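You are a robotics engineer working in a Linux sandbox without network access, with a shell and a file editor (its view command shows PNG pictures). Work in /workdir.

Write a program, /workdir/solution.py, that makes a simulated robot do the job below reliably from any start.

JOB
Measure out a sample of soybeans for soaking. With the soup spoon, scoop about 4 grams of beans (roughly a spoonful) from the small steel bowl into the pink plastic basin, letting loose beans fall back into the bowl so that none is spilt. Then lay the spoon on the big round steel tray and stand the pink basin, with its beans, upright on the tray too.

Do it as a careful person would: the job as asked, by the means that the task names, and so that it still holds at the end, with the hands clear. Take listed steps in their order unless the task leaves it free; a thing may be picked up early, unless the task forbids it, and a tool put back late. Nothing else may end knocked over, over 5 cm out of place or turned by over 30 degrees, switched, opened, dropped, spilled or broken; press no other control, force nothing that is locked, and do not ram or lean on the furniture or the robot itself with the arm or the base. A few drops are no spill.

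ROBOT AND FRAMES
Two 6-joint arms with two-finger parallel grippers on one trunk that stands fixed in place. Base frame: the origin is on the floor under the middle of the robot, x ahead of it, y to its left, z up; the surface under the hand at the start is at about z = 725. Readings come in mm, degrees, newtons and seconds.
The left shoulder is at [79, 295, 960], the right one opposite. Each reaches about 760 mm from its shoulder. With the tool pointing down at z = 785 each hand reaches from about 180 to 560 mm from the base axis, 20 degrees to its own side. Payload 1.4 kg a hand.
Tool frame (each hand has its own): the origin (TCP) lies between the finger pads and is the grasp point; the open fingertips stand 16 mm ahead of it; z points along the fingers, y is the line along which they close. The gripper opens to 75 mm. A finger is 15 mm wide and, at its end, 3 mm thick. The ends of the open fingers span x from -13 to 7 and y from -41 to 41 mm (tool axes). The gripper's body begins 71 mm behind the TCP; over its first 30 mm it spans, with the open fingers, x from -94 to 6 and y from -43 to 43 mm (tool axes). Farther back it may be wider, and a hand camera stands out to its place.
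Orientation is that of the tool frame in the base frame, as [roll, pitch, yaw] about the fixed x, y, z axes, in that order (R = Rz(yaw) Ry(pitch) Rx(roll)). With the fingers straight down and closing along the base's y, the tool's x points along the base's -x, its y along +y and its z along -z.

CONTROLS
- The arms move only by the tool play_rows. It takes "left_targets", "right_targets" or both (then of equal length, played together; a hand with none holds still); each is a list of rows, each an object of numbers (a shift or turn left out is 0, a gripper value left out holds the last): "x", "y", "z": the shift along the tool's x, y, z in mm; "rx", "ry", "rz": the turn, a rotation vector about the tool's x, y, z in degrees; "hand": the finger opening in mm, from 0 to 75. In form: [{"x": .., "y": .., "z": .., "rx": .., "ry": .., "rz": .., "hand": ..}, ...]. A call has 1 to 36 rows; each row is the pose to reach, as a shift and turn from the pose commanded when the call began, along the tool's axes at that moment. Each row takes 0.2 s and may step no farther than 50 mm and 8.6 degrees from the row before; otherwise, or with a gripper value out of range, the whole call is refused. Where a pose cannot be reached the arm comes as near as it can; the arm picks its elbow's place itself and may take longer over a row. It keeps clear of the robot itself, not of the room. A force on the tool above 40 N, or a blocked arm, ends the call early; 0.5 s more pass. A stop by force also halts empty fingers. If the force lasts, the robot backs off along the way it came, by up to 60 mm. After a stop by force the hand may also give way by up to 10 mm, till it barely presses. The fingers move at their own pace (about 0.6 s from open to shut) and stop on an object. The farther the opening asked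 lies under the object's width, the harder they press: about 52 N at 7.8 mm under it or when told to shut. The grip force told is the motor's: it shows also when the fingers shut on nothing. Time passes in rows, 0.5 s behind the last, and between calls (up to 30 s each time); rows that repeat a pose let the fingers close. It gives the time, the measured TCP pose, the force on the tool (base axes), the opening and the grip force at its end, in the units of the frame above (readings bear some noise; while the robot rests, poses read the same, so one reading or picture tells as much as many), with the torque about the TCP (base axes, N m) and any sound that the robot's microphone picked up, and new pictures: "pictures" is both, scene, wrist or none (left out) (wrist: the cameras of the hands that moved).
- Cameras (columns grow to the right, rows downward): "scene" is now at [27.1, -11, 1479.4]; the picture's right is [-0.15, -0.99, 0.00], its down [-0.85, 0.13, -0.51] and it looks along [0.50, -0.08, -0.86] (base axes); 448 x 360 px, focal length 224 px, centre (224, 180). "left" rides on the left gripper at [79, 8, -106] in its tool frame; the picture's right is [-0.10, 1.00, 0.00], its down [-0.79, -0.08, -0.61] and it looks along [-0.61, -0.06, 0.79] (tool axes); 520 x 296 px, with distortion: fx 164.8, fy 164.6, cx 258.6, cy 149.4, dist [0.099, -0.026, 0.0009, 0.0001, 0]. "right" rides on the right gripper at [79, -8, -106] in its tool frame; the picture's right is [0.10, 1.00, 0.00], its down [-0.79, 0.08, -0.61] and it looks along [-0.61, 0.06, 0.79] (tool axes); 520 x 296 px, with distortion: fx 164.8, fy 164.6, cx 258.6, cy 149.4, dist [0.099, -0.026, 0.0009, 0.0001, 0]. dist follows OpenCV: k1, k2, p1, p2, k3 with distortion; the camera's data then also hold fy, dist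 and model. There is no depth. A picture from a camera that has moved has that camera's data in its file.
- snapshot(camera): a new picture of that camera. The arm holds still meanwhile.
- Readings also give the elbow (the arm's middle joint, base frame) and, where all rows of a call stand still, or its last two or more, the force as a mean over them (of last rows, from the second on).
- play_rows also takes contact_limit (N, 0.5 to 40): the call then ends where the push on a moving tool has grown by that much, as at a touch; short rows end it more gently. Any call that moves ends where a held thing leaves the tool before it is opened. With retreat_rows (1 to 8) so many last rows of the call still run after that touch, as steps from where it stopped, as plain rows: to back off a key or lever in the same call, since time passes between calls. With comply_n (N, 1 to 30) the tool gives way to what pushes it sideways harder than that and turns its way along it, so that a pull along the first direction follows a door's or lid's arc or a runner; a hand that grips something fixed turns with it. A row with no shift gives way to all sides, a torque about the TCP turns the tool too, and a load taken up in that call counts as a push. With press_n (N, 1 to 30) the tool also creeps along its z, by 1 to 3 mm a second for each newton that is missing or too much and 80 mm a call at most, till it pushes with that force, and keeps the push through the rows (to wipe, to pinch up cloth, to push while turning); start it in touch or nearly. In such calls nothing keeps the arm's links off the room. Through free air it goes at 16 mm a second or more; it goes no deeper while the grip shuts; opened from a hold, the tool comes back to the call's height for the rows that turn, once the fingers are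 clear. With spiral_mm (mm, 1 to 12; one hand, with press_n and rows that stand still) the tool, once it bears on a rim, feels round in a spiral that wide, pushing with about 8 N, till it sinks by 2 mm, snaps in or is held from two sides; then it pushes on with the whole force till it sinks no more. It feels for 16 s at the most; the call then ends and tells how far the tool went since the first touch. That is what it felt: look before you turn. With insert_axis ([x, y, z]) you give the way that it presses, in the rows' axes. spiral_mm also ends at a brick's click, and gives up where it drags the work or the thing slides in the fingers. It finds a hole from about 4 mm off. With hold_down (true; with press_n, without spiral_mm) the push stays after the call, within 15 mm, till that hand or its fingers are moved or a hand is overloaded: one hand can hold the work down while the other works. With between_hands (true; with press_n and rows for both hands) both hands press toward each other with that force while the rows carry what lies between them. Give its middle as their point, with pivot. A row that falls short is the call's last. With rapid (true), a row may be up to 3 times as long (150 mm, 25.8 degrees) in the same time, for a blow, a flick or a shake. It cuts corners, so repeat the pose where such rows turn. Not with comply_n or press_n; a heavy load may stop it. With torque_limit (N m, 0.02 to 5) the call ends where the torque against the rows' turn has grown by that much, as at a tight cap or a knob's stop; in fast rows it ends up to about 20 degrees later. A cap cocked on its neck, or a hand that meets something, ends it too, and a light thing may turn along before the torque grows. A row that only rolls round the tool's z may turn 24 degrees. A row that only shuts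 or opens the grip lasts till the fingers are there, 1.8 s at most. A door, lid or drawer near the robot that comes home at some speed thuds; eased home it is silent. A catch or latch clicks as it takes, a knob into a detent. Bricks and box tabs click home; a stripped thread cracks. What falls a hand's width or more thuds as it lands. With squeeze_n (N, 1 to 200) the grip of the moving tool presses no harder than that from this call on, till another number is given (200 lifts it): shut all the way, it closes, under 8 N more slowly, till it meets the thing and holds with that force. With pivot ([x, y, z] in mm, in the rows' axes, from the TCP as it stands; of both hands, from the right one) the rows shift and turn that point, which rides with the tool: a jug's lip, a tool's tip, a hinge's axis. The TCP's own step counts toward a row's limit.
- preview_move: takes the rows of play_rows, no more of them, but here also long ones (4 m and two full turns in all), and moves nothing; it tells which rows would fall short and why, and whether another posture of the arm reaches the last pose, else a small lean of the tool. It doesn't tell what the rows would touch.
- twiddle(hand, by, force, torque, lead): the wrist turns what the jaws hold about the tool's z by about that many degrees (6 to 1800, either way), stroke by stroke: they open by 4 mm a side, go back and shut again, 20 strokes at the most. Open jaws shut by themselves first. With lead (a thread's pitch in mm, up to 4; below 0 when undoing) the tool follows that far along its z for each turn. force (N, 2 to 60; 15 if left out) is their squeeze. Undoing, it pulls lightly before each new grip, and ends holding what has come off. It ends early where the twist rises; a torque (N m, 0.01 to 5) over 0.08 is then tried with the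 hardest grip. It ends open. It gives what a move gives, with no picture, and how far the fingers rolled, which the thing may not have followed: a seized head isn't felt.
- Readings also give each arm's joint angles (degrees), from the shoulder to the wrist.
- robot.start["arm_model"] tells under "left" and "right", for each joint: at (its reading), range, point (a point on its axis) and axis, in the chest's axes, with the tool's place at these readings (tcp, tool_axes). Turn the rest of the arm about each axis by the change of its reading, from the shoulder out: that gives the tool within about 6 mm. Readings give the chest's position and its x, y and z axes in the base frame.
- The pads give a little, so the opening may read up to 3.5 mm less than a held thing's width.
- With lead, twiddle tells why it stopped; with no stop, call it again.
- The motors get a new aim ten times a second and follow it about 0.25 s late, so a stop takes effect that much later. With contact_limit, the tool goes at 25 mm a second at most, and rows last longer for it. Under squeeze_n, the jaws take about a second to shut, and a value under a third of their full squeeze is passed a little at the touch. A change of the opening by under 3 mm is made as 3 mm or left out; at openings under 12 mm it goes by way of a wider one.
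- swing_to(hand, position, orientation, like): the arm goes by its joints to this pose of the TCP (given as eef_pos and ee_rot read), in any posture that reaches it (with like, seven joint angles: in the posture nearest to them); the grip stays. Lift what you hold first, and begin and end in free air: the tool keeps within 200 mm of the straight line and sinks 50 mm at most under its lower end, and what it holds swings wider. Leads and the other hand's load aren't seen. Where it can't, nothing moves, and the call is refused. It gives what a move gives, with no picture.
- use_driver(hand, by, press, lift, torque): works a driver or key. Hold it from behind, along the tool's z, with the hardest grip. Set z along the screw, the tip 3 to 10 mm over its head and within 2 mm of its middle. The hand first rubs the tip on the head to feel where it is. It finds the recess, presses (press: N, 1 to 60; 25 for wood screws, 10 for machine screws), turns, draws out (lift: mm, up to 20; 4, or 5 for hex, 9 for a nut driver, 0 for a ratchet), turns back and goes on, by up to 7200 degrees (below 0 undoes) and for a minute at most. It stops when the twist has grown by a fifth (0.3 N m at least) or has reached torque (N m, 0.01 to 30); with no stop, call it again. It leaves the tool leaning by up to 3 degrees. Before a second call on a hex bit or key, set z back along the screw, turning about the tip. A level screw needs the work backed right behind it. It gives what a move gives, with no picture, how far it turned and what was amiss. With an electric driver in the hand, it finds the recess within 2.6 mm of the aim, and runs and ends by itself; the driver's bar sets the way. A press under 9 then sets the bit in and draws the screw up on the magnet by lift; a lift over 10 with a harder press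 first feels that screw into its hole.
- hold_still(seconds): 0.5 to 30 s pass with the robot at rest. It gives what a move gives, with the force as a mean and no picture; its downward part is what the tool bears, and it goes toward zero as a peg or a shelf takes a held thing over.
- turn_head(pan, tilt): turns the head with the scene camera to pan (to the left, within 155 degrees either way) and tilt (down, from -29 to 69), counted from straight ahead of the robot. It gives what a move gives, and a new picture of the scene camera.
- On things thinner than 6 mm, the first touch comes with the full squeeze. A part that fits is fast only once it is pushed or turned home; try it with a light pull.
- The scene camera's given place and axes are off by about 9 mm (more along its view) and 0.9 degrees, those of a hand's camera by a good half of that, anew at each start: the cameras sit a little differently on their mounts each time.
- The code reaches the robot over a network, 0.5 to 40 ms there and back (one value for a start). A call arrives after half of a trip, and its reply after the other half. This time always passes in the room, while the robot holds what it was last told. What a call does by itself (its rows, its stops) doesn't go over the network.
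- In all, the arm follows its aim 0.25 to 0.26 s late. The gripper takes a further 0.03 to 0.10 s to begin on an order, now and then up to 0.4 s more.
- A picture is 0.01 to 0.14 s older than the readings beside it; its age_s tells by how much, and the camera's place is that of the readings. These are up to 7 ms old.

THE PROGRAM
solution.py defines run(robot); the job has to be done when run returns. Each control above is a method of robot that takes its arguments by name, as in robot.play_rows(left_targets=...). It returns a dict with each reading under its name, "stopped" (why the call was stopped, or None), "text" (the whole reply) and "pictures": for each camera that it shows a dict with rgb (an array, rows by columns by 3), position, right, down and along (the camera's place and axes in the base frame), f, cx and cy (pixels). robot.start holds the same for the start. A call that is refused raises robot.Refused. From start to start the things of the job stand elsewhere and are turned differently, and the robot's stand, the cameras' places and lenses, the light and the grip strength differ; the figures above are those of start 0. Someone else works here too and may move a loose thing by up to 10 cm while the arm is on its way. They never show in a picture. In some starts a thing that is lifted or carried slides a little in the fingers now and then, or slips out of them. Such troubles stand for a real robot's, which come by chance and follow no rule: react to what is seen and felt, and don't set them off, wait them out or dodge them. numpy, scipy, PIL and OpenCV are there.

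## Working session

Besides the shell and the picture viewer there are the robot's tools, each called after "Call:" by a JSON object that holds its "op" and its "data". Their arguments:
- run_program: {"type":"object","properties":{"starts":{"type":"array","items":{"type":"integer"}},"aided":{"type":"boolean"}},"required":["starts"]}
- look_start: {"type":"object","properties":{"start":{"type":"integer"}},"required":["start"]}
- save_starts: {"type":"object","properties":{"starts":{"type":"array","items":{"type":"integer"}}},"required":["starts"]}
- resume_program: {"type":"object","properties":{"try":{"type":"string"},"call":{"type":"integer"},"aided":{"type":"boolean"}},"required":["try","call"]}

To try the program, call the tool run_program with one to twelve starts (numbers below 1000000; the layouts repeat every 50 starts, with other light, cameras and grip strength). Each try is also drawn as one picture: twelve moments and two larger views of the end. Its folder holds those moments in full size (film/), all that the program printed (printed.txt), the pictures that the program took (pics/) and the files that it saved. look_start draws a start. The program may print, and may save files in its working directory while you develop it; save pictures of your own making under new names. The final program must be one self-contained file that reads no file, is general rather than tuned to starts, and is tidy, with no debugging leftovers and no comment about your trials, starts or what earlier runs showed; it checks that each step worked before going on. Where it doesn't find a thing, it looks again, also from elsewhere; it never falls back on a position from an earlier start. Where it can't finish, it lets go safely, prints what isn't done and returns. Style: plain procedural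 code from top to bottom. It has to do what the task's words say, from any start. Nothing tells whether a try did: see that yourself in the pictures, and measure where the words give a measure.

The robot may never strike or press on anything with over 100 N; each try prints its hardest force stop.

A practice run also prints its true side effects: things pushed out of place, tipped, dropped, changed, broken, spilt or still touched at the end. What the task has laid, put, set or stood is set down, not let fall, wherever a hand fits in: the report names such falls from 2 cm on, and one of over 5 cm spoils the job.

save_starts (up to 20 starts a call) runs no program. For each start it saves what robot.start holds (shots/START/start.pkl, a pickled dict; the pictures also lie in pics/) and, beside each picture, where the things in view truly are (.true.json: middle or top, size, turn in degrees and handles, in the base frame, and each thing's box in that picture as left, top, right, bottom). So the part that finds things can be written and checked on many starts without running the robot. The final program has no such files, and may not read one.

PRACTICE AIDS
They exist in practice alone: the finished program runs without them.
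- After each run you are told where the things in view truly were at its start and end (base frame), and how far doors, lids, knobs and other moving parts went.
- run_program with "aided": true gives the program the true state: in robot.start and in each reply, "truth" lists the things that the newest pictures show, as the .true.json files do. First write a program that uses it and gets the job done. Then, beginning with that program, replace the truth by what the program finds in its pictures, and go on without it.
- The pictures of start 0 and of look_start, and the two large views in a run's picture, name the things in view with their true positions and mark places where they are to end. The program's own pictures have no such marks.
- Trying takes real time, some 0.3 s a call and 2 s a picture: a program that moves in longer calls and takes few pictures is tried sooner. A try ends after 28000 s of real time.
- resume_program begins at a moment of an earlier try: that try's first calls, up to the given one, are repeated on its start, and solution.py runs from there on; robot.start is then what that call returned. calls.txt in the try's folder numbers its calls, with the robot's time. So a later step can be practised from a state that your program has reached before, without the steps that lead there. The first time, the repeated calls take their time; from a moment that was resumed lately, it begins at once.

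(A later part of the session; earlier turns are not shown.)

View /workdir/runs/029_start138/film.png

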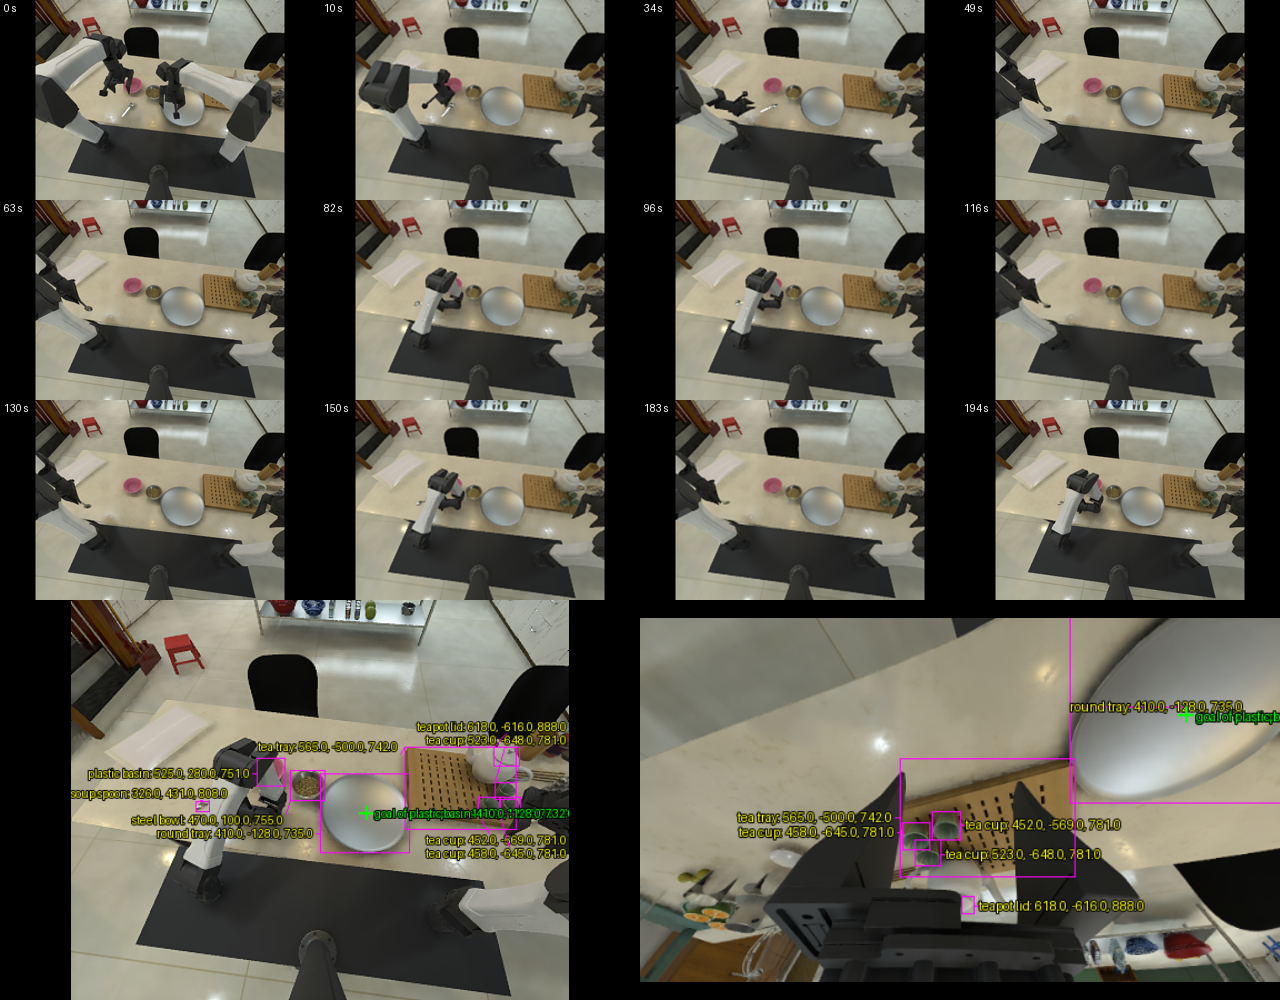

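```bash
cd /workdir && ls && wc -l src/*.py && cat src/core.py
```

```text
dev
pics
runs
shots
solution.py
src
src_v1
src_v2
start0
  327 src/core.py
   23 src/devtail.py
  605 src/main.py
  266 src/vision.py
 1221 total
from functools import lru_cache
from types import SimpleNamespace

import cv2
import numpy as np
from scipy import ndimage
from scipy.spatial.transform import Rotation

# Lengths are in mm and angles in degrees. A pose is a 4 x 4 matrix.
TABLE = 725.0
TRAY_FLOOR = TABLE + 4

# The round things: the rim's height and the radii of its clear edges, the outer one first.
HEIGHT = {"bowl": 60.0, "basin": 51.0, "tray": 19.0}
RADII = {"bowl": (68.0, 60.0), "basin": (77.0,), "tray": (171.0,)}
BASIN_FLOOR, BASIN_SLOPE = 49.0, 22.0

# The spoon's frame lies under its middle, x toward the dish and z up.
TIP = np.array([67.5, 0.0, 13.0])

# A bean's mass in grams and the area that it covers.
BEAN_MASS, BEAN_AREA = 0.54, 56.0
BEANS_WANTED = 4 / BEAN_MASS

# The left arm: shoulder, joint ranges less a margin, its camera in the tool's frame and each joint's lag by friction.
SHOULDER = np.array([60.0, 300.0, 960.0])
LOWEST = np.array([-145, -85, 28, -86, 10, -116.0])
HIGHEST = np.array([170, 115, 172, 86, 170, 116.0])
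CAMERA = np.array([79.0, 8.0, -106.0])
LAG = np.array([0.2, 0.65, 0.5, 0.3, 0.25, 0.25])

# What is known: the last reading, the commanded and the wanted tool pose, the round things' places, the lying
# spoon's pose, the name of what is held, the tool's pose in that thing's frame, whether the spoon has loose beans
# in it and how many beans the basin holds.
now = SimpleNamespace(robot=None, reading=None, command=None, aim=None, places={}, spoon=None, held=None, grip=None,
                      loaded=False, count=0)


class Failed(Exception):
    """The job cannot go on."""


class Interrupted(Exception):
    """A step has to begin again: the arm met something, lost what it held or does not see what it expected."""


# ---------------------------------------------------------------- geometry

def rx(angle):
    c, s = np.cos(np.radians(angle)), np.sin(np.radians(angle))
    return np.array([[1, 0, 0], [0, c, -s], [0, s, c]])


def ry(angle):
    c, s = np.cos(np.radians(angle)), np.sin(np.radians(angle))
    return np.array([[c, 0, s], [0, 1, 0], [-s, 0, c]])


def rz(angle):
    c, s = np.cos(np.radians(angle)), np.sin(np.radians(angle))
    return np.array([[c, -s, 0], [s, c, 0], [0, 0, 1]])


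def pose(position, rotation):
    result = np.eye(4)
    result[:3, :3], result[:3, 3] = rotation, position
    return result


def upright(position, heading, z=TABLE):
    return pose([position[0], position[1], z], rz(heading))


def raised(place, height):
    return pose(place[:3, 3] + [0, 0, height], place[:3, :3])


def along_fingers(tool, distance):
    return tool @ pose([0, 0, distance], np.eye(3))


def apply(place, points):
    return np.asarray(points) @ place[:3, :3].T + place[:3, 3]


def toward(heading):
    return rz(heading)[:, 0]


def bearing(vector):
    return np.degrees(np.arctan2(vector[1], vector[0]))


def outward(point):
    """The heading from the left shoulder to a point."""
    return bearing(point - SHOULDER)


def flat_distance(a, b):
    return np.hypot(a[..., 0] - b[..., 0], a[..., 1] - b[..., 1])


def turn_between(a, b):
    return np.degrees(np.arccos(np.clip((np.sum(a[:3, :3] * b[:3, :3]) - 1) / 2, -1, 1)))


def downward(heading, tilt=0.0, lean=0.0):
    """Fingers down with the camera's side toward heading, tilted that way and leant sideways."""
    return rz(heading) @ rx(lean) @ ry(-tilt) @ np.diag([1.0, -1.0, -1.0])


def between(a, b, step, turn):
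    """Poses along the straight way from a to b, without a."""
    vector = Rotation.from_matrix(a[:3, :3].T @ b[:3, :3]).as_rotvec()
    count = int(np.ceil(max(np.linalg.norm(b[:3, 3] - a[:3, 3]) / step, turn_between(a, b) / turn, 1)))
    return [pose(a[:3, 3] + (b[:3, 3] - a[:3, 3]) * part,
                 a[:3, :3] @ Rotation.from_rotvec(vector * part).as_matrix())
            for part in np.arange(1, count + 1) / count]


def ring(radius, z, count=24, stretch=1.0, phase=0.0):
    """Points of a level circle, or of an ellipse stretched along x."""
    angles = np.arange(count) * 2 * np.pi / count + phase
    return np.c_[stretch * radius * np.cos(angles), radius * np.sin(angles), np.full(count, z)]


def dish_ring(grow=0.0, count=24, phase=0.0):
    """The rim of the spoon's dish, in the spoon's frame."""
    return ring(19.8 + grow, 13, count, (26 + grow) / (19.8 + grow), phase) + [41.5, 0, 0]


def swung(grip, angle):
    """The grip after the spoon has swung dish down between the fingers by an angle."""
    hinge = np.array([grip[0, 3], 0, 12])
    return pose(hinge - ry(-angle) @ hinge, ry(-angle)) @ grip


def skin(name):
    """Points on the outside of a thing, in its own frame."""
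    if name == "spoon":
        return np.concatenate([dish_ring(0, 8), [(41.5, 0, 0), (0, 0, 10), (-35, 0, 10), (-67.5, 0, 10)]])
    return np.concatenate([ring(RADII[name][0], HEIGHT[name]), ring(RADII[name][0] - 25, 0)])


# ---------------------------------------------------------------- the left arm

def tool_at(joints):
    swing, shoulder, elbow, wrist, side, roll = joints
    point = ([20, 0, 0] + 264 * ry(shoulder)[:, 2] + 252.2 * ry(shoulder + elbow - 13.77)[:, 2]
             + 74 * ry(shoulder + elbow + wrist)[:, 2])
    rotation = rz(-swing) @ ry(shoulder + elbow + wrist) @ rx(90 - side) @ rz(-roll)
    return pose(SHOULDER + rz(-swing) @ point + rotation @ [44, 0, 166.5], rotation)


def joints_for(tool):
    """The joint angles that put the tool there, or None."""
    centre = apply(tool, [-44, 0, -166.5]) - SHOULDER
    swing = -bearing(centre)
    axes, centre = rz(swing) @ tool[:3, :3], rz(swing) @ centre
    pitch = np.degrees(np.arctan2(axes[0, 2], axes[2, 2])) % 360
    out, _, up = centre - [20, 0, 0] - 74 * ry(pitch)[:, 2]
    cosine = (out ** 2 + up ** 2 - 264 ** 2 - 252.2 ** 2) / (2 * 264 * 252.2)
    if abs(cosine) > 1:
        return None
    shoulder = bearing([up, out]) - bearing([264 + 252.2 * cosine, 252.2 * np.sqrt(1 - cosine ** 2)])
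    elbow = np.degrees(np.arccos(cosine)) + 13.77
    joints = np.array([swing, shoulder, elbow, pitch - shoulder - elbow,
                       np.degrees(np.arccos(np.clip(-axes[1, 2], -1, 1))), bearing(ry(pitch)[:, 0] @ axes)])
    return joints if (joints > LOWEST).all() and (joints < HIGHEST).all() else None


def reachable(tools):
    return all(joints_for(tool) is not None for tool in tools)


@lru_cache(maxsize=None)
def hand_points(opening):
    """Points on the skin of the fingers, the gripper, the wrist and the camera, in the tool's frame."""
    points = []
    for z, back, thick in ((16, -10, 3), (0, -26, 8), (-18, -48, 15), (-35, -72, 24), (-52, -96, 32), (-85, -96, 32)):
        for x in np.linspace(back, 6, 2 + int(-back / 25)):
            points += [(x, side * (opening / 2 + out), z) for side in (-1, 1) for out in (0, thick)]
    for angle in range(0, 360, 45):
        points += [[-44, 0, z] + 45 * toward(angle) for z in (-120, -170, -215)]
        points += [[90, 8, -120] + 22 * turn @ toward(angle) for turn in (np.eye(3), rx(90))]
    return np.array(points + [(20, 8, -120), (50, 8, -120)], float)


def clearance(points, ignore=()):
    """How near the points come to the round things, the table and the robot's base plate."""
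    points = np.reshape(points, (-1, 3))
    gaps = [np.maximum(points[:, 0] - 166, points[:, 2] - 850)]
    if "table" not in ignore:
        gaps.append(points[:, 2] - TABLE)
    for name, centre in now.places.items():
        if name not in ignore and name != now.held:
            out = flat_distance(points, centre) - RADII[name][0]
            out = np.abs(out + 10) - 10 if name == "tray" else out
            up = points[:, 2] - TABLE - HEIGHT[name]
            gaps.append(np.where((out > 0) & (up > 0), np.hypot(out, up), np.maximum(out, up)))
    return np.min(gaps)


def room(tools, opening, ignore=()):
    """The hand's least clearance at these poses; very negative where one is out of reach."""
    if not reachable(tools):
        return -1000.0
    return clearance([apply(tool, hand_points(opening)) for tool in tools], ignore)


# ---------------------------------------------------------------- moving

def read_tool():
    reading = now.reading
    return pose(reading["left_eef_pos"], Rotation.from_euler("xyz", reading["left_ee_rot"], degrees=True).as_matrix())


def read_joints():
    return np.delete(now.reading["left_joint angles"], 2)


def read_opening():
    return round(now.reading["left_grip_width"])


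def play(commands, opening=None):
    """Sends poses as rows. After an early end the arm's command is taken to be where it stands."""
    for first in range(0, len(commands), 36):
        rows = []
        for command in commands[first:first + 36]:
            change = np.linalg.inv(now.command) @ command
            numbers = [*change[:3, 3], *Rotation.from_matrix(change[:3, :3]).as_rotvec(degrees=True)]
            rows.append(dict(zip(("x", "y", "z", "rx", "ry", "rz"), map(float, numbers))))
            if opening is not None:
                rows[-1]["hand"] = float(opening)
        now.reading = now.robot.play_rows(left_targets=rows)
        now.command = command
        if now.reading["stopped"]:
            now.command = now.aim = read_tool()
            raise Interrupted(now.reading["stopped"])


def follow(way, opening=None):
    """Runs through a list of joint angles, leading each joint by its lag."""
    commands, last, lead = [], read_joints(), np.zeros(6)
    for joints in way:
        lead = np.where(np.abs(joints - last) > 0.05, np.sign(joints - last) * LAG, lead)
        commands += between(commands[-1] if commands else now.command, tool_at(joints + lead), 48, 8.4)
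        last = joints
    now.aim = tool_at(way[-1])
    play(commands, opening)
    dbg("   want", now.aim[:3, 3], "off", read_tool()[:3, 3] - now.aim[:3, 3])


def joint_way(stops, step=38.0, turn=7.0):
    """Evenly spaced joint angles through a list of postures, without the first."""
    way = []
    for start, goal in zip(stops, stops[1:]):
        tools = [tool_at(joints) for joints in np.linspace(start, goal, 9)]
        count = 8 * max(max(np.linalg.norm(a[:3, 3] - b[:3, 3]) / step, turn_between(a, b) / turn)
                        for a, b in zip(tools, tools[1:]))
        way += list(np.linspace(start, goal, int(count) + 2)[1:])
    return way


def glide(tools, step=20.0, turn=4.0):
    """Moves the tool in straight lines through the given poses."""
    way = [joints_for(tool) for a, b in zip([now.aim] + tools, tools) for tool in between(a, b, step, turn)]
    if way[-1] is None:
        raise Interrupted("a pose is out of reach")
    follow([joints for joints in way if joints is not None])


def rise(height):
    """Moves the tool straight up, as far as the arm reaches."""
    tools = [raised(now.aim, up) for up in np.linspace(0, height, 6)[1:]]
    tools = [tool for tool in tools if reachable([tool])]
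    if tools:
        glide(tools[-1:])


def travel(goal, opening=None):
    """Moves the tool to a pose through free air, in an arc as high as the things on the way ask for."""
    start, end = read_joints(), joints_for(goal)
    if end is None:
        raise Interrupted("a pose is out of reach")
    points = hand_points(max(read_opening(), opening or 0))
    if now.held:
        points = np.concatenate([points, apply(np.linalg.inv(now.grip), skin(now.held))])
    ends = [apply(tool_at(joints), points) for joints in (start, end)]
    spare = [clearance(skin_at_end) - 4 for skin_at_end in ends]
    options = []
    for lift in (0, 5, 10, 16, 24, 34):
        up = np.array([0, -lift, 0, 0, 0, 0])
        way = joint_way([start, start + up, end + up, end] if lift else [start, end])
        worst = 0
        for joints in way:
            here = apply(tool_at(joints), points)
            away = [np.linalg.norm(here - skin_at_end, axis=1).mean() for skin_at_end in ends]
            worst = min(worst, clearance(here) - min(35, *(gap + 0.2 * far for gap, far in zip(spare, away))))
        options.append((worst, way))
        if worst == 0:
            break
    follow(max(options, key=lambda option: option[0])[1], opening)


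def touch_down(tool):
    """Lowers the tool to a pose, and on till it or what it holds bears on the ground."""
    glide([raised(tool, 20)], step=10)
    trailing = np.clip(read_tool()[2, 3] - now.aim[2, 3], 0, 4)
    for depth in range(-6, 30, 7):
        glide([raised(tool, -depth)], step=4)
        if read_tool()[2, 3] - now.aim[2, 3] > trailing + 4:
            return
    raise Interrupted("the hand finds no ground")


def set_fingers(opening):
    play([now.command] * 3, opening)
    return now.reading["left_grip_width"]


def let_go(opening):
    now.held, now.loaded = None, False
    set_fingers(opening)
```

```bash
cd /workdir && cat src/vision.py
```

```text
# ---------------------------------------------------------------- seeing

def rim_outline(name):
    """The edges of a round thing's rim, as pairs of points close together."""
    return np.concatenate([np.stack([ring(radius, HEIGHT[name], 72, phase=phase) for phase in (0, 0.01)], 1)
                           for radius in RADII[name]])


def spoon_outline(tail=-66.0):
    """The edges of the spoon from its tip to tail, as pairs of points close together."""
    handle = [[(x, y, 12), (x + 0.3, y, 12)] for x in np.arange(13, tail, -4.0) for y in (-5.5, 5.5)]
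    dish = np.stack([dish_ring(0, 44, phase) for phase in (0, 0.01)], 1)
    return np.concatenate([dish[dish[:, 0, 0] > 16.5], np.reshape(handle, (-1, 2, 3))])


def project(view, points):
    """Pixel columns and rows of points; far outside the picture where the camera cannot see them."""
    local = (np.asarray(points) - view.position) @ view.axes
    flat = local[..., :2] / np.maximum(local[..., 2:], 1e-6)
    square = np.sum(flat ** 2, -1, keepdims=True)
    pixels = flat * (1 + view.bend[0] * square + view.bend[1] * square ** 2) * view.focal + view.middle
    return np.where(square < 3.5, pixels, -1000).astype(np.float32)


def sample(image, pixels):
    rows = pixels.reshape(-1, pixels.shape[-2], 2)
    return cv2.remap(np.float32(image), rows, None, cv2.INTER_LINEAR).reshape(pixels.shape[:-1] + image.shape[2:])


def shape_mask(view, points, grow=0):
    """The pixels covered by the convex hull of points."""
    mask = np.zeros(view.lab.shape[:2], np.uint8)
    pixels = project(view, points)
    pixels = pixels[pixels[:, 0] > -1000]
    if len(pixels) > 2:
        cv2.fillConvexPoly(mask, cv2.convexHull(np.round(pixels).astype(np.int32)), 1)
    return cv2.dilate(mask, np.ones((2 * grow + 1, 2 * grow + 1))) > 0


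def edge_field(lab, blur):
    """Edge directions as doubled-angle vectors, of length near 1 at any clear edge."""
    smooth = cv2.GaussianBlur(lab * np.float32([1, 1.5, 1.5]), (0, 0), blur)
    down, right = np.gradient(smooth, axis=(0, 1))
    power = np.sum(right ** 2 + down ** 2, -1)
    field = np.stack([np.sum(right ** 2 - down ** 2, -1), np.sum(2 * right * down, -1)], -1)
    return field / (power + 10 * np.percentile(power[power > 0], 30) + 0.5)[..., None]


def make_view(shot, tool=None):
    """A picture with its camera; for the hand's camera the fingers' pixels are marked as not free."""
    view = SimpleNamespace(
        position=np.array(shot["position"]), axes=np.array([shot["right"], shot["down"], shot["along"]]).T,
        focal=np.array([shot["f"], shot.get("fy", shot["f"])]), middle=np.array([shot["cx"], shot["cy"]]),
        bend=shot.get("dist", [0, 0]), rgb=shot["rgb"].astype(np.float32) / 255, tool=tool)
    view.lab = cv2.cvtColor(view.rgb, cv2.COLOR_RGB2Lab)
    view.edges = edge_field(view.lab, 0.8)
    view.free = np.zeros(view.lab.shape[:2], bool)
    view.free[2:-2, 2:-2] = True
    if tool is not None:
        points = hand_points(read_opening() + 1)
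        points = points[(points[:, 0] < 10) & (points[:, 2] > -90)]
        for part in (points[:, 1] > 0, points[:, 1] < 0, points[:, 2] < -50):
            view.free &= ~shape_mask(view, apply(tool, points[part]), 6)
    return view


def look(camera):
    shot = now.robot.snapshot(camera=camera)["pictures"][camera]
    return make_view(shot, read_tool() if camera == "left" else None)


def top_view(view, free, near, reach, z, size):
    """The picture as seen from above on the level z, around near or over all the table: places, colours, visibility."""
    low, high = ((120, -480), (820, 540)) if near is None else (near[:2] - reach, near[:2] + reach)
    x, y = np.meshgrid(np.arange(low[0], high[0], size), np.arange(low[1], high[1], size))
    cells = np.stack([x, y, np.full(x.shape, z)], -1)
    pixels = project(view, cells)
    return cells, sample(view.lab, pixels), sample(free, pixels) > 0.99


def outline_map(field, outline, size):
    """How well the outline, set at each cell of a top view, runs along edges."""
    reach = int(np.abs(outline[:, 0, :2]).max() / size) + 2
    kernel = np.zeros((2 * reach + 1, 2 * reach + 1, 2), np.float32)
    angle = 2 * np.radians(bearing((outline[:, 1] - outline[:, 0]).T))
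    column, row = np.round(outline[:, 0, :2] / size).astype(int).T + reach
    np.add.at(kernel, (row, column), -np.c_[np.cos(angle), np.sin(angle)] / len(outline))
    return sum(cv2.filter2D(field[..., k], -1, kernel[..., k], borderType=cv2.BORDER_CONSTANT) for k in (0, 1))


def outline_match(view, free, outlines):
    """For outlines in the room: how well their visible parts run along edges, and the share that is visible."""
    pixels = project(view, outlines)
    along = pixels[..., 1, :] - pixels[..., 0, :]
    angle = 2 * np.arctan2(along[..., 1], along[..., 0])
    field, seen = sample(view.edges, pixels[..., 0, :]), sample(free, pixels[..., 0, :])
    match = -seen * (field[..., 0] * np.cos(angle) + field[..., 1] * np.sin(angle))
    return match.sum(-1) / (seen.sum(-1) + 0.1 * seen.shape[-1]), seen.mean(-1)


def fit_outline(view, free, outline, start, spread, slack):
    """Shifts and turns an outline from the pose start till it matches the picture best.

    Spread and slack hold three shifts and three turns in the outline's own axes: how far to search, and how far
    to stray at a small cost. Gives the pose, the match and the share of the outline that is visible.
    """
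    generator = np.random.default_rng(0)
    best = np.zeros((12, 6))
    for scale in np.geomspace(1, 0.04, 10):
        trials = np.concatenate([best, np.repeat(best, 30, 0) + generator.normal(size=(360, 6)) * spread * scale])
        turns = start[:3, :3] @ Rotation.from_rotvec(trials[:, 3:], degrees=True).as_matrix()
        shifts = apply(start, trials[:, :3])
        points = outline.reshape(-1, 3) @ turns.transpose(0, 2, 1) + shifts[:, None]
        match, seen = outline_match(view, free, points.reshape(len(trials), -1, 2, 3))
        order = np.argsort(0.01 * np.sum((trials / slack) ** 2, 1) - match)
        best = trials[order[:12]]
    return pose(shifts[order[0]], turns[order[0]]), match[order[0]], seen[order[0]]


def find_round(view, name, near=None):
    """The middle of a round thing's foot, or None. It is sought on the whole table or around near."""
    radius, size, outline = RADII[name][0], 2.5, rim_outline(name)
    cells, lab, seen = top_view(view, view.free, near, radius + 120, TABLE + HEIGHT[name], size)
    if seen.sum() < 200:
        return None
    brightest = np.percentile(view.lab[view.free][:, 0], 70)
    light, red, yellow = np.moveaxis(lab, -1, 0)
    colour = {"basin": (red > 18) & (yellow < red),
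              "bowl": (yellow > 0.3 * light + 3) & (yellow > 1.5 * red) & (light < 0.85 * brightest),
              "tray": light > 22}[name]
    span = np.linspace(-1, 1, int(1.3 * radius / size))
    inside = np.hypot(span, span[:, None]) < 1
    coloured, visible = (cv2.filter2D(np.float32(part), -1, inside / inside.sum()) for part in (colour & seen, seen))
    field = cv2.GaussianBlur(edge_field(lab, 1.0) * seen[..., None], (0, 0), 1.2)
    score = outline_map(field, outline, size) * np.minimum(2 * coloured / (visible + 0.1), 1)
    guesses, depth = [], 0 if view.tool is None else 7
    if near is not None:
        score[flat_distance(cells, near) > 130] = 0
        guesses.append(upright(near, 0, (TABLE + near[2]) / 2))
    guesses.append(upright(cells.reshape(-1, 3)[np.argmax(score)], 0))
    fits = [fit_outline(view, view.free, outline, guess, [8, 8, depth, 0, 0, 0], [100, 100, 10, 1, 1, 1])
            for guess in guesses]
    place, match, share = max(fits, key=lambda fit: fit[1])
    dbg("   round", name, place[:3, 3], f"{score.max():.2f} {match:.2f} {share:.2f}"); now.debug = (score.max(), match, share)
    return place[:3, 3] if score.max() > 0.1 and match > 0.4 and share > 0.35 else None


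def find_spoon(view, near=None):
    """The pose of the spoon where it lies, or None. It is sought on the whole table or around near."""
    free, outline = view.free.copy(), spoon_outline()
    size, depth = (2.5, 0) if view.tool is None else (2.0, 4)
    for name in {"bowl", "basin"} & set(now.places):
        free &= ~shape_mask(view, skin(name) + now.places[name], 1)
    cells, lab, seen = top_view(view, free, near, 190, TABLE + 12, size)
    if seen.sum() < 200:
        return None
    field = cv2.GaussianBlur(edge_field(lab, 0.8) * seen[..., None], (0, 0), 1.0)
    in_dish = outline[:, 0, 0] > 15
    guesses = []
    for heading in range(0, 360, 10):
        dish, handle = (outline_map(field, outline[part] @ rz(heading).T, size) for part in (in_dish, ~in_dish))
        score = np.maximum(dish, 0) * (np.maximum(handle, 0) + 0.1)
        guesses.append((score.max(), upright(cells.reshape(-1, 3)[np.argmax(score)], heading)))
    best, best_quality = None, 0.35
    for _, guess in sorted(guesses, key=lambda guess: -guess[0])[:3]:
        place, match, share = fit_outline(view, free, outline, guess, [4, 3, depth, 0, 0, 4], [100, 100, 6, 1, 1, 100])
        # A steel dish is full of lights and darks, and the ground about it is plain.
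        dish = view.lab[shape_mask(view, apply(place, dish_ring(-3))) & free]
        pixels = project(view, apply(place, np.delete(dish_ring(12, 60), range(22, 39), 0)))
        around = sample(view.lab, pixels)[sample(free, pixels) > 0.99]
        if match > 0.45 and share > 0.55 and min(len(around), len(dish)) > 15:
            ground = np.median(around, 0)
            quality = match - 0.7 * np.percentile(np.linalg.norm(around - ground, axis=1), 80) / ground[0]
            if quality > best_quality and dish[:, 0].std() > 0.12 * ground[0]:
                best, best_quality = place, quality
    dbg("   spoon", None if best is None else np.r_[best[:3, 3], bearing(best[:3, 0])], f"{best_quality:.2f}"); now.debug = (best_quality,)
    return None if best is None else upright(best[:3, 3], bearing(best[:3, 0]))


def confirm_spoon(view):
    """The lying spoon's pose fitted from the known one, even where its dish is hidden; None if it lies elsewhere."""
    fits = [fit_outline(view, view.free, spoon_outline(), now.spoon @ upright([0, shift], 0, 0),
                        [5, 3, 3, 0, 0, 3], [15, 15, 5, 1, 1, 8]) for shift in (-8, 0, 8)]
    place, match, share = max(fits, key=lambda fit: fit[1])
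    dbg("   confirm", np.r_[place[:3, 3], bearing(place[:3, 0])], f"{match:.2f} {share:.2f}"); now.debug = (match, share)
    return upright(place[:3, 3], bearing(place[:3, 0])) if match > 0.42 and share > 0.2 else None


def fit_grip(view, grip):
    """The tool's pose in the frame of what it holds, fitted from a guess, and how well that matches the picture."""
    hinge = pose(grip[:3, 3], np.eye(3))
    if now.held == "spoon":
        hinge[1:3, 3] = 0, 12
        outline, spread, slack = spoon_outline(hinge[0, 3]), [7, 2, 2, 0, 5, 1.5], [15, 5, 3, 1, 10, 2]
    else:
        outline, spread, slack = rim_outline("basin"), [3, 3, 4, 4, 4, 3], [5, 5, 6, 8, 6, 5]
    start = view.tool @ np.linalg.inv(grip) @ hinge
    place, match, share = fit_outline(view, view.free, outline - hinge[:3, 3], start, spread, slack)
    dbg("   grip", (np.linalg.inv(start) @ place)[:3, 3], Rotation.from_matrix(start[:3, :3].T @ place[:3, :3]).as_rotvec(degrees=True), f"{match:.2f} {share:.2f}"); now.debug = (match, share)
    return hinge @ np.linalg.inv(place) @ view.tool, match if share > 0.35 else 0


def find_grip(view):
    """The tool's pose in the frame of what it holds, which may have slid or swung; None if nothing is there."""
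    if now.held == "spoon" and now.grip[0, 0] < -0.9:
        # Held the other way round, the spoon lies behind the fingers, and only their opening tells of it.
        return now.grip if read_opening() > 6 else None
    fits = [fit_grip(view, now.grip)]
    if now.held == "spoon" and fits[0][1] < 0.45:
        fits += [fit_grip(view, swung(now.grip, angle)) for angle in (-15, 15, 30, 45, 60, 75)]
    grip, match = max(fits, key=lambda fit: fit[1])
    return grip if match > 0.33 else None


def beans_in_spoon(view):
    """The number of beans in the held spoon, by the area of its dish that is yellower than the grey fingers."""
    size = 0.5
    x, y = np.meshgrid(np.arange(34, 68, size), np.arange(-20, 20, size))
    cells = np.stack([x, y, np.full(x.shape, 11)], -1)
    colours = sample(view.rgb, project(view, apply(view.tool @ np.linalg.inv(now.grip), cells)))
    fingers = view.rgb[shape_mask(view, apply(view.tool, [(0, side, z) for side in (-20, 20) for z in (-35, -70)]))]
    fingers = fingers[fingers[:, 1] < np.percentile(fingers[:, 1], 70)].mean(0)
    yellow = [np.log((rgb[..., 0] + rgb[..., 1] + 0.02) / (2 * rgb[..., 2] + 0.02))
              for rgb in (cv2.GaussianBlur(colours, (0, 0), 0.8), fingers)]
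    share = np.clip((yellow[0] - yellow[1] - 0.23) / 0.12, 0, 1)
    return share[np.hypot((x - 41.5) / 26, y / 19.8) < 0.97].sum() * size ** 2 / BEAN_AREA


def beans_in_basin(view):
    """The number of beans in the basin, by the area that they cover; None where part of its floor is hidden."""
    centre, size = now.places["basin"], 0.7
    cells, _, seen = top_view(view, view.free, centre, 62, centre[2] + 6, size)
    floor = flat_distance(cells, centre) < BASIN_FLOOR + 7
    if seen[floor].mean() < 0.97:
        return None
    red, green, blue = np.moveaxis(sample(view.rgb, project(view, cells)), -1, 0)
    yellow = (green - blue) / (red + 0.02)
    share = (yellow - np.median(yellow[floor])) / 0.45
    beans = ndimage.binary_dilation(ndimage.gaussian_filter(share, 1.5) > 0.35, iterations=4) & floor & seen
    return share[beans].sum() * size ** 2 / BEAN_AREA


def inspect(names=("tray", "bowl", "basin")):
    """Looks with the hand's camera and notes the grip and the named things nearby. Gives the view and those found."""
    view, found = look("left"), []
    if now.held:
        grip = find_grip(view)
        if grip is None:
            raise Interrupted(f"the {now.held} is not seen in the hand")
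        now.grip, change = grip, turn_between(grip, now.grip)
        if now.held == "spoon" and change > 22:
            raise Interrupted("the spoon has swung in the fingers")
        parts = [skin("basin")]
        if now.held == "spoon":
            parts = [dish_ring(3), [(x, y, 12) for x in (20, -67) for y in (-9, 9)]]
        for part in parts:
            view.free &= ~shape_mask(view, apply(view.tool @ np.linalg.inv(grip), part), 1)
    for name in names:
        if name != now.held and flat_distance(now.places[name], view.position) < 235:
            centre = find_round(view, name, now.places[name])
            if centre is not None:
                now.places[name] = centre
                found.append(name)
    return view, found
```

```bash
cd /workdir && sed -n 1,330p src/main.py
```

```text
# ---------------------------------------------------------------- finding the things

def parking_pose():
    return pose([250, 480, 960], downward(215, 10))


def park():
    """Takes both arms out of the head camera's way."""
    for hand, tool in (("right", pose([230, -450, 1000], downward(150))), ("left", parking_pose())):
        now.reading = now.robot.swing_to(
            hand=hand, position=tool[:3, 3].tolist(),
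            orientation=Rotation.from_matrix(tool[:3, :3]).as_euler("xyz", degrees=True).tolist())
    now.command = now.aim = parking_pose()


def viewing_pose(point, *rotations):
    """A tool pose from which the hand's camera sees the ground about a point, or None.

    It has one of the given rotations if the arm can do that, else the one with the steepest view.
    """
    point = np.array([point[0], point[1], TABLE + 10])
    others = [downward(outward(point) + turn, tilt, lean) for turn in range(70, 291, 20)
              for tilt in (30, 15, 0, -20, -40) for lean in (0, -15, 15, -30, 30)]
    for rotation in list(rotations) + sorted(others, key=lambda rotation: (rotation @ ([20, 0, 125] - CAMERA))[2]):
        for distance in (125, 160):
            tool = pose(point - rotation @ [20, 0, distance], rotation)
            if room([tool], 34) > 25:
                return tool
    return None


def search_views():
    """One picture of the table after another: from the head, turned this way and that, then from the hand."""
    tag("survey")
    for head in (None, (15, 58), (-15, 66), (0, 60)):
        travel(parking_pose())
        if head:
            now.robot.turn_head(pan=head[0], tilt=head[1])
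        yield look("scene")
    for spot in (now.places.get("tray", (360, -120)), (420, 80), (520, 230), (360, 300)):
        tool = viewing_pose(spot)
        if tool is not None:
            travel(tool)
            yield look("left")


def survey():
    """Finds the tray, the bowl and the basin."""
    missing = ["tray", "bowl", "basin"]
    for view in search_views():
        for name in list(missing):
            centre = find_round(view, name)
            if centre is not None:
                now.places[name] = centre
                missing.remove(name)
        if not missing:
            return
    raise Failed("cannot find the " + " and the ".join(missing))


def approach(name, go):
    """Calls go(), which takes the hand to a round thing, till the thing is seen where it was expected."""
    for _ in range(4):
        expected = now.places[name]
        go()
        tag("at " + name)
        view, found = inspect([name])
        if name not in found:
            raise Interrupted(f"the {name} is not seen")
        if flat_distance(now.places[name], expected) < 35:
            return view
    raise Interrupted(f"the {name} does not stay in place")


# ---------------------------------------------------------------- the spoon

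def handle_grip(along, side, tilt):
    """The tool's pose on the spoon's handle, with the fingertips down on the ground."""
    rotation = downward(side, tilt)
    return pose([along, 0, -(hand_points(11) @ rotation.T)[:, 2].min()], rotation)


def grasp_room(spoon, grip):
    return room([raised(spoon @ grip, height) for height in (-10, 30, 80)], 34, ["table"])


def scooping_grip():
    return handle_grip(-25, 0, 30)


def choose_grip(spoon):
    """The scooping grip where there is room for it, else the grip with the most room."""
    if grasp_room(spoon, scooping_grip()) > 12:
        return scooping_grip()
    grips = [handle_grip(along, side, tilt)
             for tilt in (0, 10, -10, 20, -20) for along in (-10, -30) for side in (0, 180)]
    turned = [spoon @ upright([0, 0], turn, 0) for turn in (-4, 4)]
    return max(grips, key=lambda grip: min(30, *(grasp_room(place, grip) for place in turned)))


def sight_spoon():
    """Looks for the lying spoon from above its supposed place and tells whether it is seen thereabouts."""
    for _ in range(4):
        expected = now.spoon[:3, 3]
        tool = viewing_pose(expected, (now.spoon @ choose_grip(now.spoon))[:3, :3])
        if tool is None:
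            break
        tag("hover")
        travel(tool, opening=34)
        view = inspect()[0]
        spoon = find_spoon(view, expected)
        now.spoon = confirm_spoon(view) if spoon is None else spoon
        if now.spoon is None:
            break
        if flat_distance(now.spoon[:3, 3], expected) < 40:
            return True
    now.spoon = None
    return False


def locate_spoon():
    """Sees the lying spoon from above: at its last known place, or else wherever a search shows it."""
    if now.spoon is not None and sight_spoon():
        return
    for view in search_views():
        now.spoon = find_spoon(view)
        if now.spoon is not None and sight_spoon():
            return
    raise Failed("cannot find the spoon")


def pick_spoon():
    """One try at picking the spoon up. It leaves the hand empty if the spoon lies otherwise than thought."""
    locate_spoon()
    grip = choose_grip(now.spoon)
    dbg("GRIP", grip[:3, 3], bearing(grip[:3, 0]), grasp_room(now.spoon, grip))
    if grasp_room(now.spoon, grip) < 0:
        raise Interrupted("there is no room to take the spoon")
    tag("near")
    travel(raised(now.spoon @ grip, 80))
    glide([raised(now.spoon @ grip, 24)])
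    spoon = confirm_spoon(inspect()[0])
    if spoon is None or grasp_room(spoon, grip) < min(grasp_room(now.spoon, grip), 10) - 8:
        rise(70)
        return
    now.spoon = spoon
    tag("grasp")
    touch_down(spoon @ grip)
    if not 7 < set_fingers(0) < 15:
        set_fingers(34)
        rise(90)
        return
    now.held, now.grip, now.spoon = "spoon", grip, None
    rise(90)
    tag("lifted")
    inspect()


def laying_grip():
    """The grip on the held spoon, less the part of a swing that the ground undoes as the spoon is laid down."""
    tilt = bearing([-now.grip[2, 2], now.grip[0, 2]])
    return swung(now.grip, min(tilt + 20, 0))


def put_spoon(spot):
    """Lays the spoon down at a pose and lets go."""
    tag("lay")
    travel(raised(spot @ laying_grip(), 80))
    touch_down(spot @ laying_grip())
    now.spoon = spot
    let_go(30)
    rise(80)


def turning_spot():
    """A free place among the things where the held spoon can be laid down and then taken with the scooping grip."""
    here = now.aim @ np.linalg.inv(now.grip)
    nearest = now.places["tray"][0] - 150
    leftmost = max(now.places["basin"][1] + 80, here[1, 3] + 40)
    spots = [upright((x, y), heading) for x in range(240, 620, 25) for y in range(0, 440, 25)
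             for heading in range(0, 360, 15)]
    spots.sort(key=lambda spot: flat_distance(spot[:3, 3], here[:3, 3]) + 0.3 * turn_between(spot, here))
    shape, laying, scooping = skin("spoon"), laying_grip(), scooping_grip()
    for margin in (30, 16):
        for spot in spots:
            points = apply(spot, shape)
            if (points[:, 0].min() > nearest and points[:, 1].max() < leftmost
                    and clearance(points, ["table"]) > margin and grasp_room(spot, laying) > margin - 6
                    and all(grasp_room(spot @ upright([0, 0], turn, 0), scooping) > margin for turn in (-12, 12))):
                return spot
    raise Interrupted("there is no free place to turn the spoon")


def take_spoon():
    """Gets the spoon into the scooping grip, laying it down and taking it anew where it cannot be taken so."""
    for _ in range(14):
        if not now.held:
            pick_spoon()
        elif turn_between(now.grip, scooping_grip()) < 18 and -52 < now.grip[0, 3] < -8:
            return
        else:
            put_spoon(turning_spot())
            dbg("SPOT", now.spoon[:3, 3], bearing(now.spoon[:3, 0]))
    raise Failed("the spoon cannot be taken for scooping")


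# ---------------------------------------------------------------- the beans

def spoon_over(centre, turn, lean, ahead, height, pitch):
    """The tool's pose with the spoon's tip ahead of and above centre, its heading turned from straight outward."""
    heading = outward(centre) + turn
    rotation = rz(heading) @ rx(lean) @ ry(pitch)
    return pose(centre + [0, 0, height] + ahead * toward(heading) - rotation @ TIP, rotation) @ now.grip


def scooping_stroke(depth):
    """Tool poses from above the bowl through the beans at a depth and up again, leant as little as the reach allows."""
    stroke = [(35, 85, 15), (-22, 56, 55), (-10, 38 - depth, 55), (16, 36 - depth, 46), (29, 40 - depth, 33),
              (31, 57 - depth, 25), (24, 66, 22)]
    centre = now.places["bowl"]
    for lean in range(0, -45, -5):
        for turn in range(64, 150, 3):
            if all(room([spoon_over(centre + shift * toward(outward(centre)), turn + spare, lean, *step)
                         for step in stroke], 11, ["bowl"]) > 10 for shift, spare in ((10, -3), (10, 3), (-10, -3))):
                dbg("STROKE", turn, lean, depth)
                return [spoon_over(centre, turn, lean, *step) for step in stroke]
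    raise Interrupted("the bowl is out of reach")


def tipping_way(name):
    """The smoothest way from above the bowl or the basin to tip the spoon over its middle, as steeply as the arm can.

    Gives rows of pitch, turn, lean and the six joint angles.
    """
    routes, costs = [[]], np.zeros(1)
    for pitch in range(20, 121, 10):
        ahead = np.interp(pitch, (20, 55), (30, 0))
        height = HEIGHT[name] + np.interp(pitch, (20, 55, 90, 120), (32, -2, -2, 10))
        longer = []
        for turn in range(60, 181, 5):
            for lean in range(0, -45, -10):
                tool = spoon_over(now.places[name], turn, lean, ahead, height, pitch)
                if room([tool], 11) > 9:
                    row = np.array([pitch, turn, lean, *joints_for(tool)])
                    steps = np.array([np.sum((route[-1] - row)[3:] ** 2) if route else 3 * lean ** 2 for route in routes])
                    best = np.argmin(costs + steps)
                    if pitch == 20 or steps[best] < 40 ** 2:
                        longer.append((costs[best] + steps[best] + lean ** 2, routes[best] + [row]))
        if not longer:
            break
        costs, routes = np.array([cost for cost, _ in longer]), [route for _, route in longer]
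    way = np.array(routes[np.argmin(costs)])
    dbg("WAY", name, way[:, :3].astype(int).tolist() if len(way) else None)
    if len(way) < 8:
        raise Interrupted(f"the spoon cannot be tipped over the {name}")
    return way


def carry_to(tool):
    """Moves the spoon gently, without tipping it."""
    glide([tool], step=16, turn=4)


def hold_over(name):
    """Takes the spoon to above the bowl or the basin and gives the number of beans in it."""
    load = beans_in_spoon(approach(name, lambda: carry_to(tool_at(tipping_way(name)[0, 3:]))))
    dbg("LOAD", name, f"{load:.1f}")
    return load


def tip(name):
    """Tips the spoon over the bowl or the basin below it, waits for the beans to fall and comes back above the rim."""
    stops = list(tipping_way(name)[:, 3:])
    tag("tip")
    follow(joint_way([read_joints()] + stops, 25, 5.5) + stops[-1:] * 2)
    now.loaded = False
    follow(joint_way(stops[::-1]))
    dbg("TIP", name)


def scoop(depth):
    """Takes a spoonful and leans it over the bowl, farther than on the way to the basin, so loose beans fall back."""
    carrying_lean = tipping_way("basin")[0, 2]
    approach("bowl", lambda: travel(scooping_stroke(depth)[0]))
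    stroke = scooping_stroke(depth)
    pitch, turn, lean = tipping_way("bowl")[2, :3]
    tag("scoop")
    now.loaded = True
    glide(stroke[1:2])
    glide(stroke[2:], step=7, turn=3.5)
    for sideways in (min(lean, carrying_lean) - 10, lean):
        tool = spoon_over(now.places["bowl"], turn, sideways, 13, HEIGHT["bowl"] + 13, pitch)
        if room([tool], 11) > 5:
            glide([tool], step=12)
            return


def unload():
    """Tips loose beans in the held spoon back into the bowl."""
    if now.loaded:
        now.loaded = False
        hold_over("bowl")
        tip("bowl")


def counting_pose(side_first):
    """A tool pose beside the basin from which the hand's camera sees all its floor past the spoon."""
    centre = now.places["basin"]
    here = outward(centre)
    options = []
    for turn in range(50, 181, 5):
        for lean in (0, -10, -20):
            for side in (-1, 1):
                rotation = rz(here + turn) @ rx(lean) @ ry(20)
                spoon = pose(centre - rotation @ [45, 100 * side, -80], rotation)
                tool = spoon @ now.grip
                slant = flat_distance(apply(tool, CAMERA), centre)
                if slant < 150 and room([tool], 11) > 12 and clearance(apply(spoon, skin("spoon"))) > 12:
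                    cost = turn_between(tool, now.aim) - lean + max(0, slant - 115) + 100 * (side != side_first)
                    options.append((cost, tool))
    if not options:
        raise Interrupted("the basin's floor cannot be seen")
    return min(options, key=lambda option: option[0])[1]


def count_beans():
    """Notes the number of beans in the basin and gives the number that are still in the spoon."""
    for side in (-1, -1, 1):
        view = approach("basin", lambda: carry_to(counting_pose(side)))
        count = beans_in_basin(view)
```

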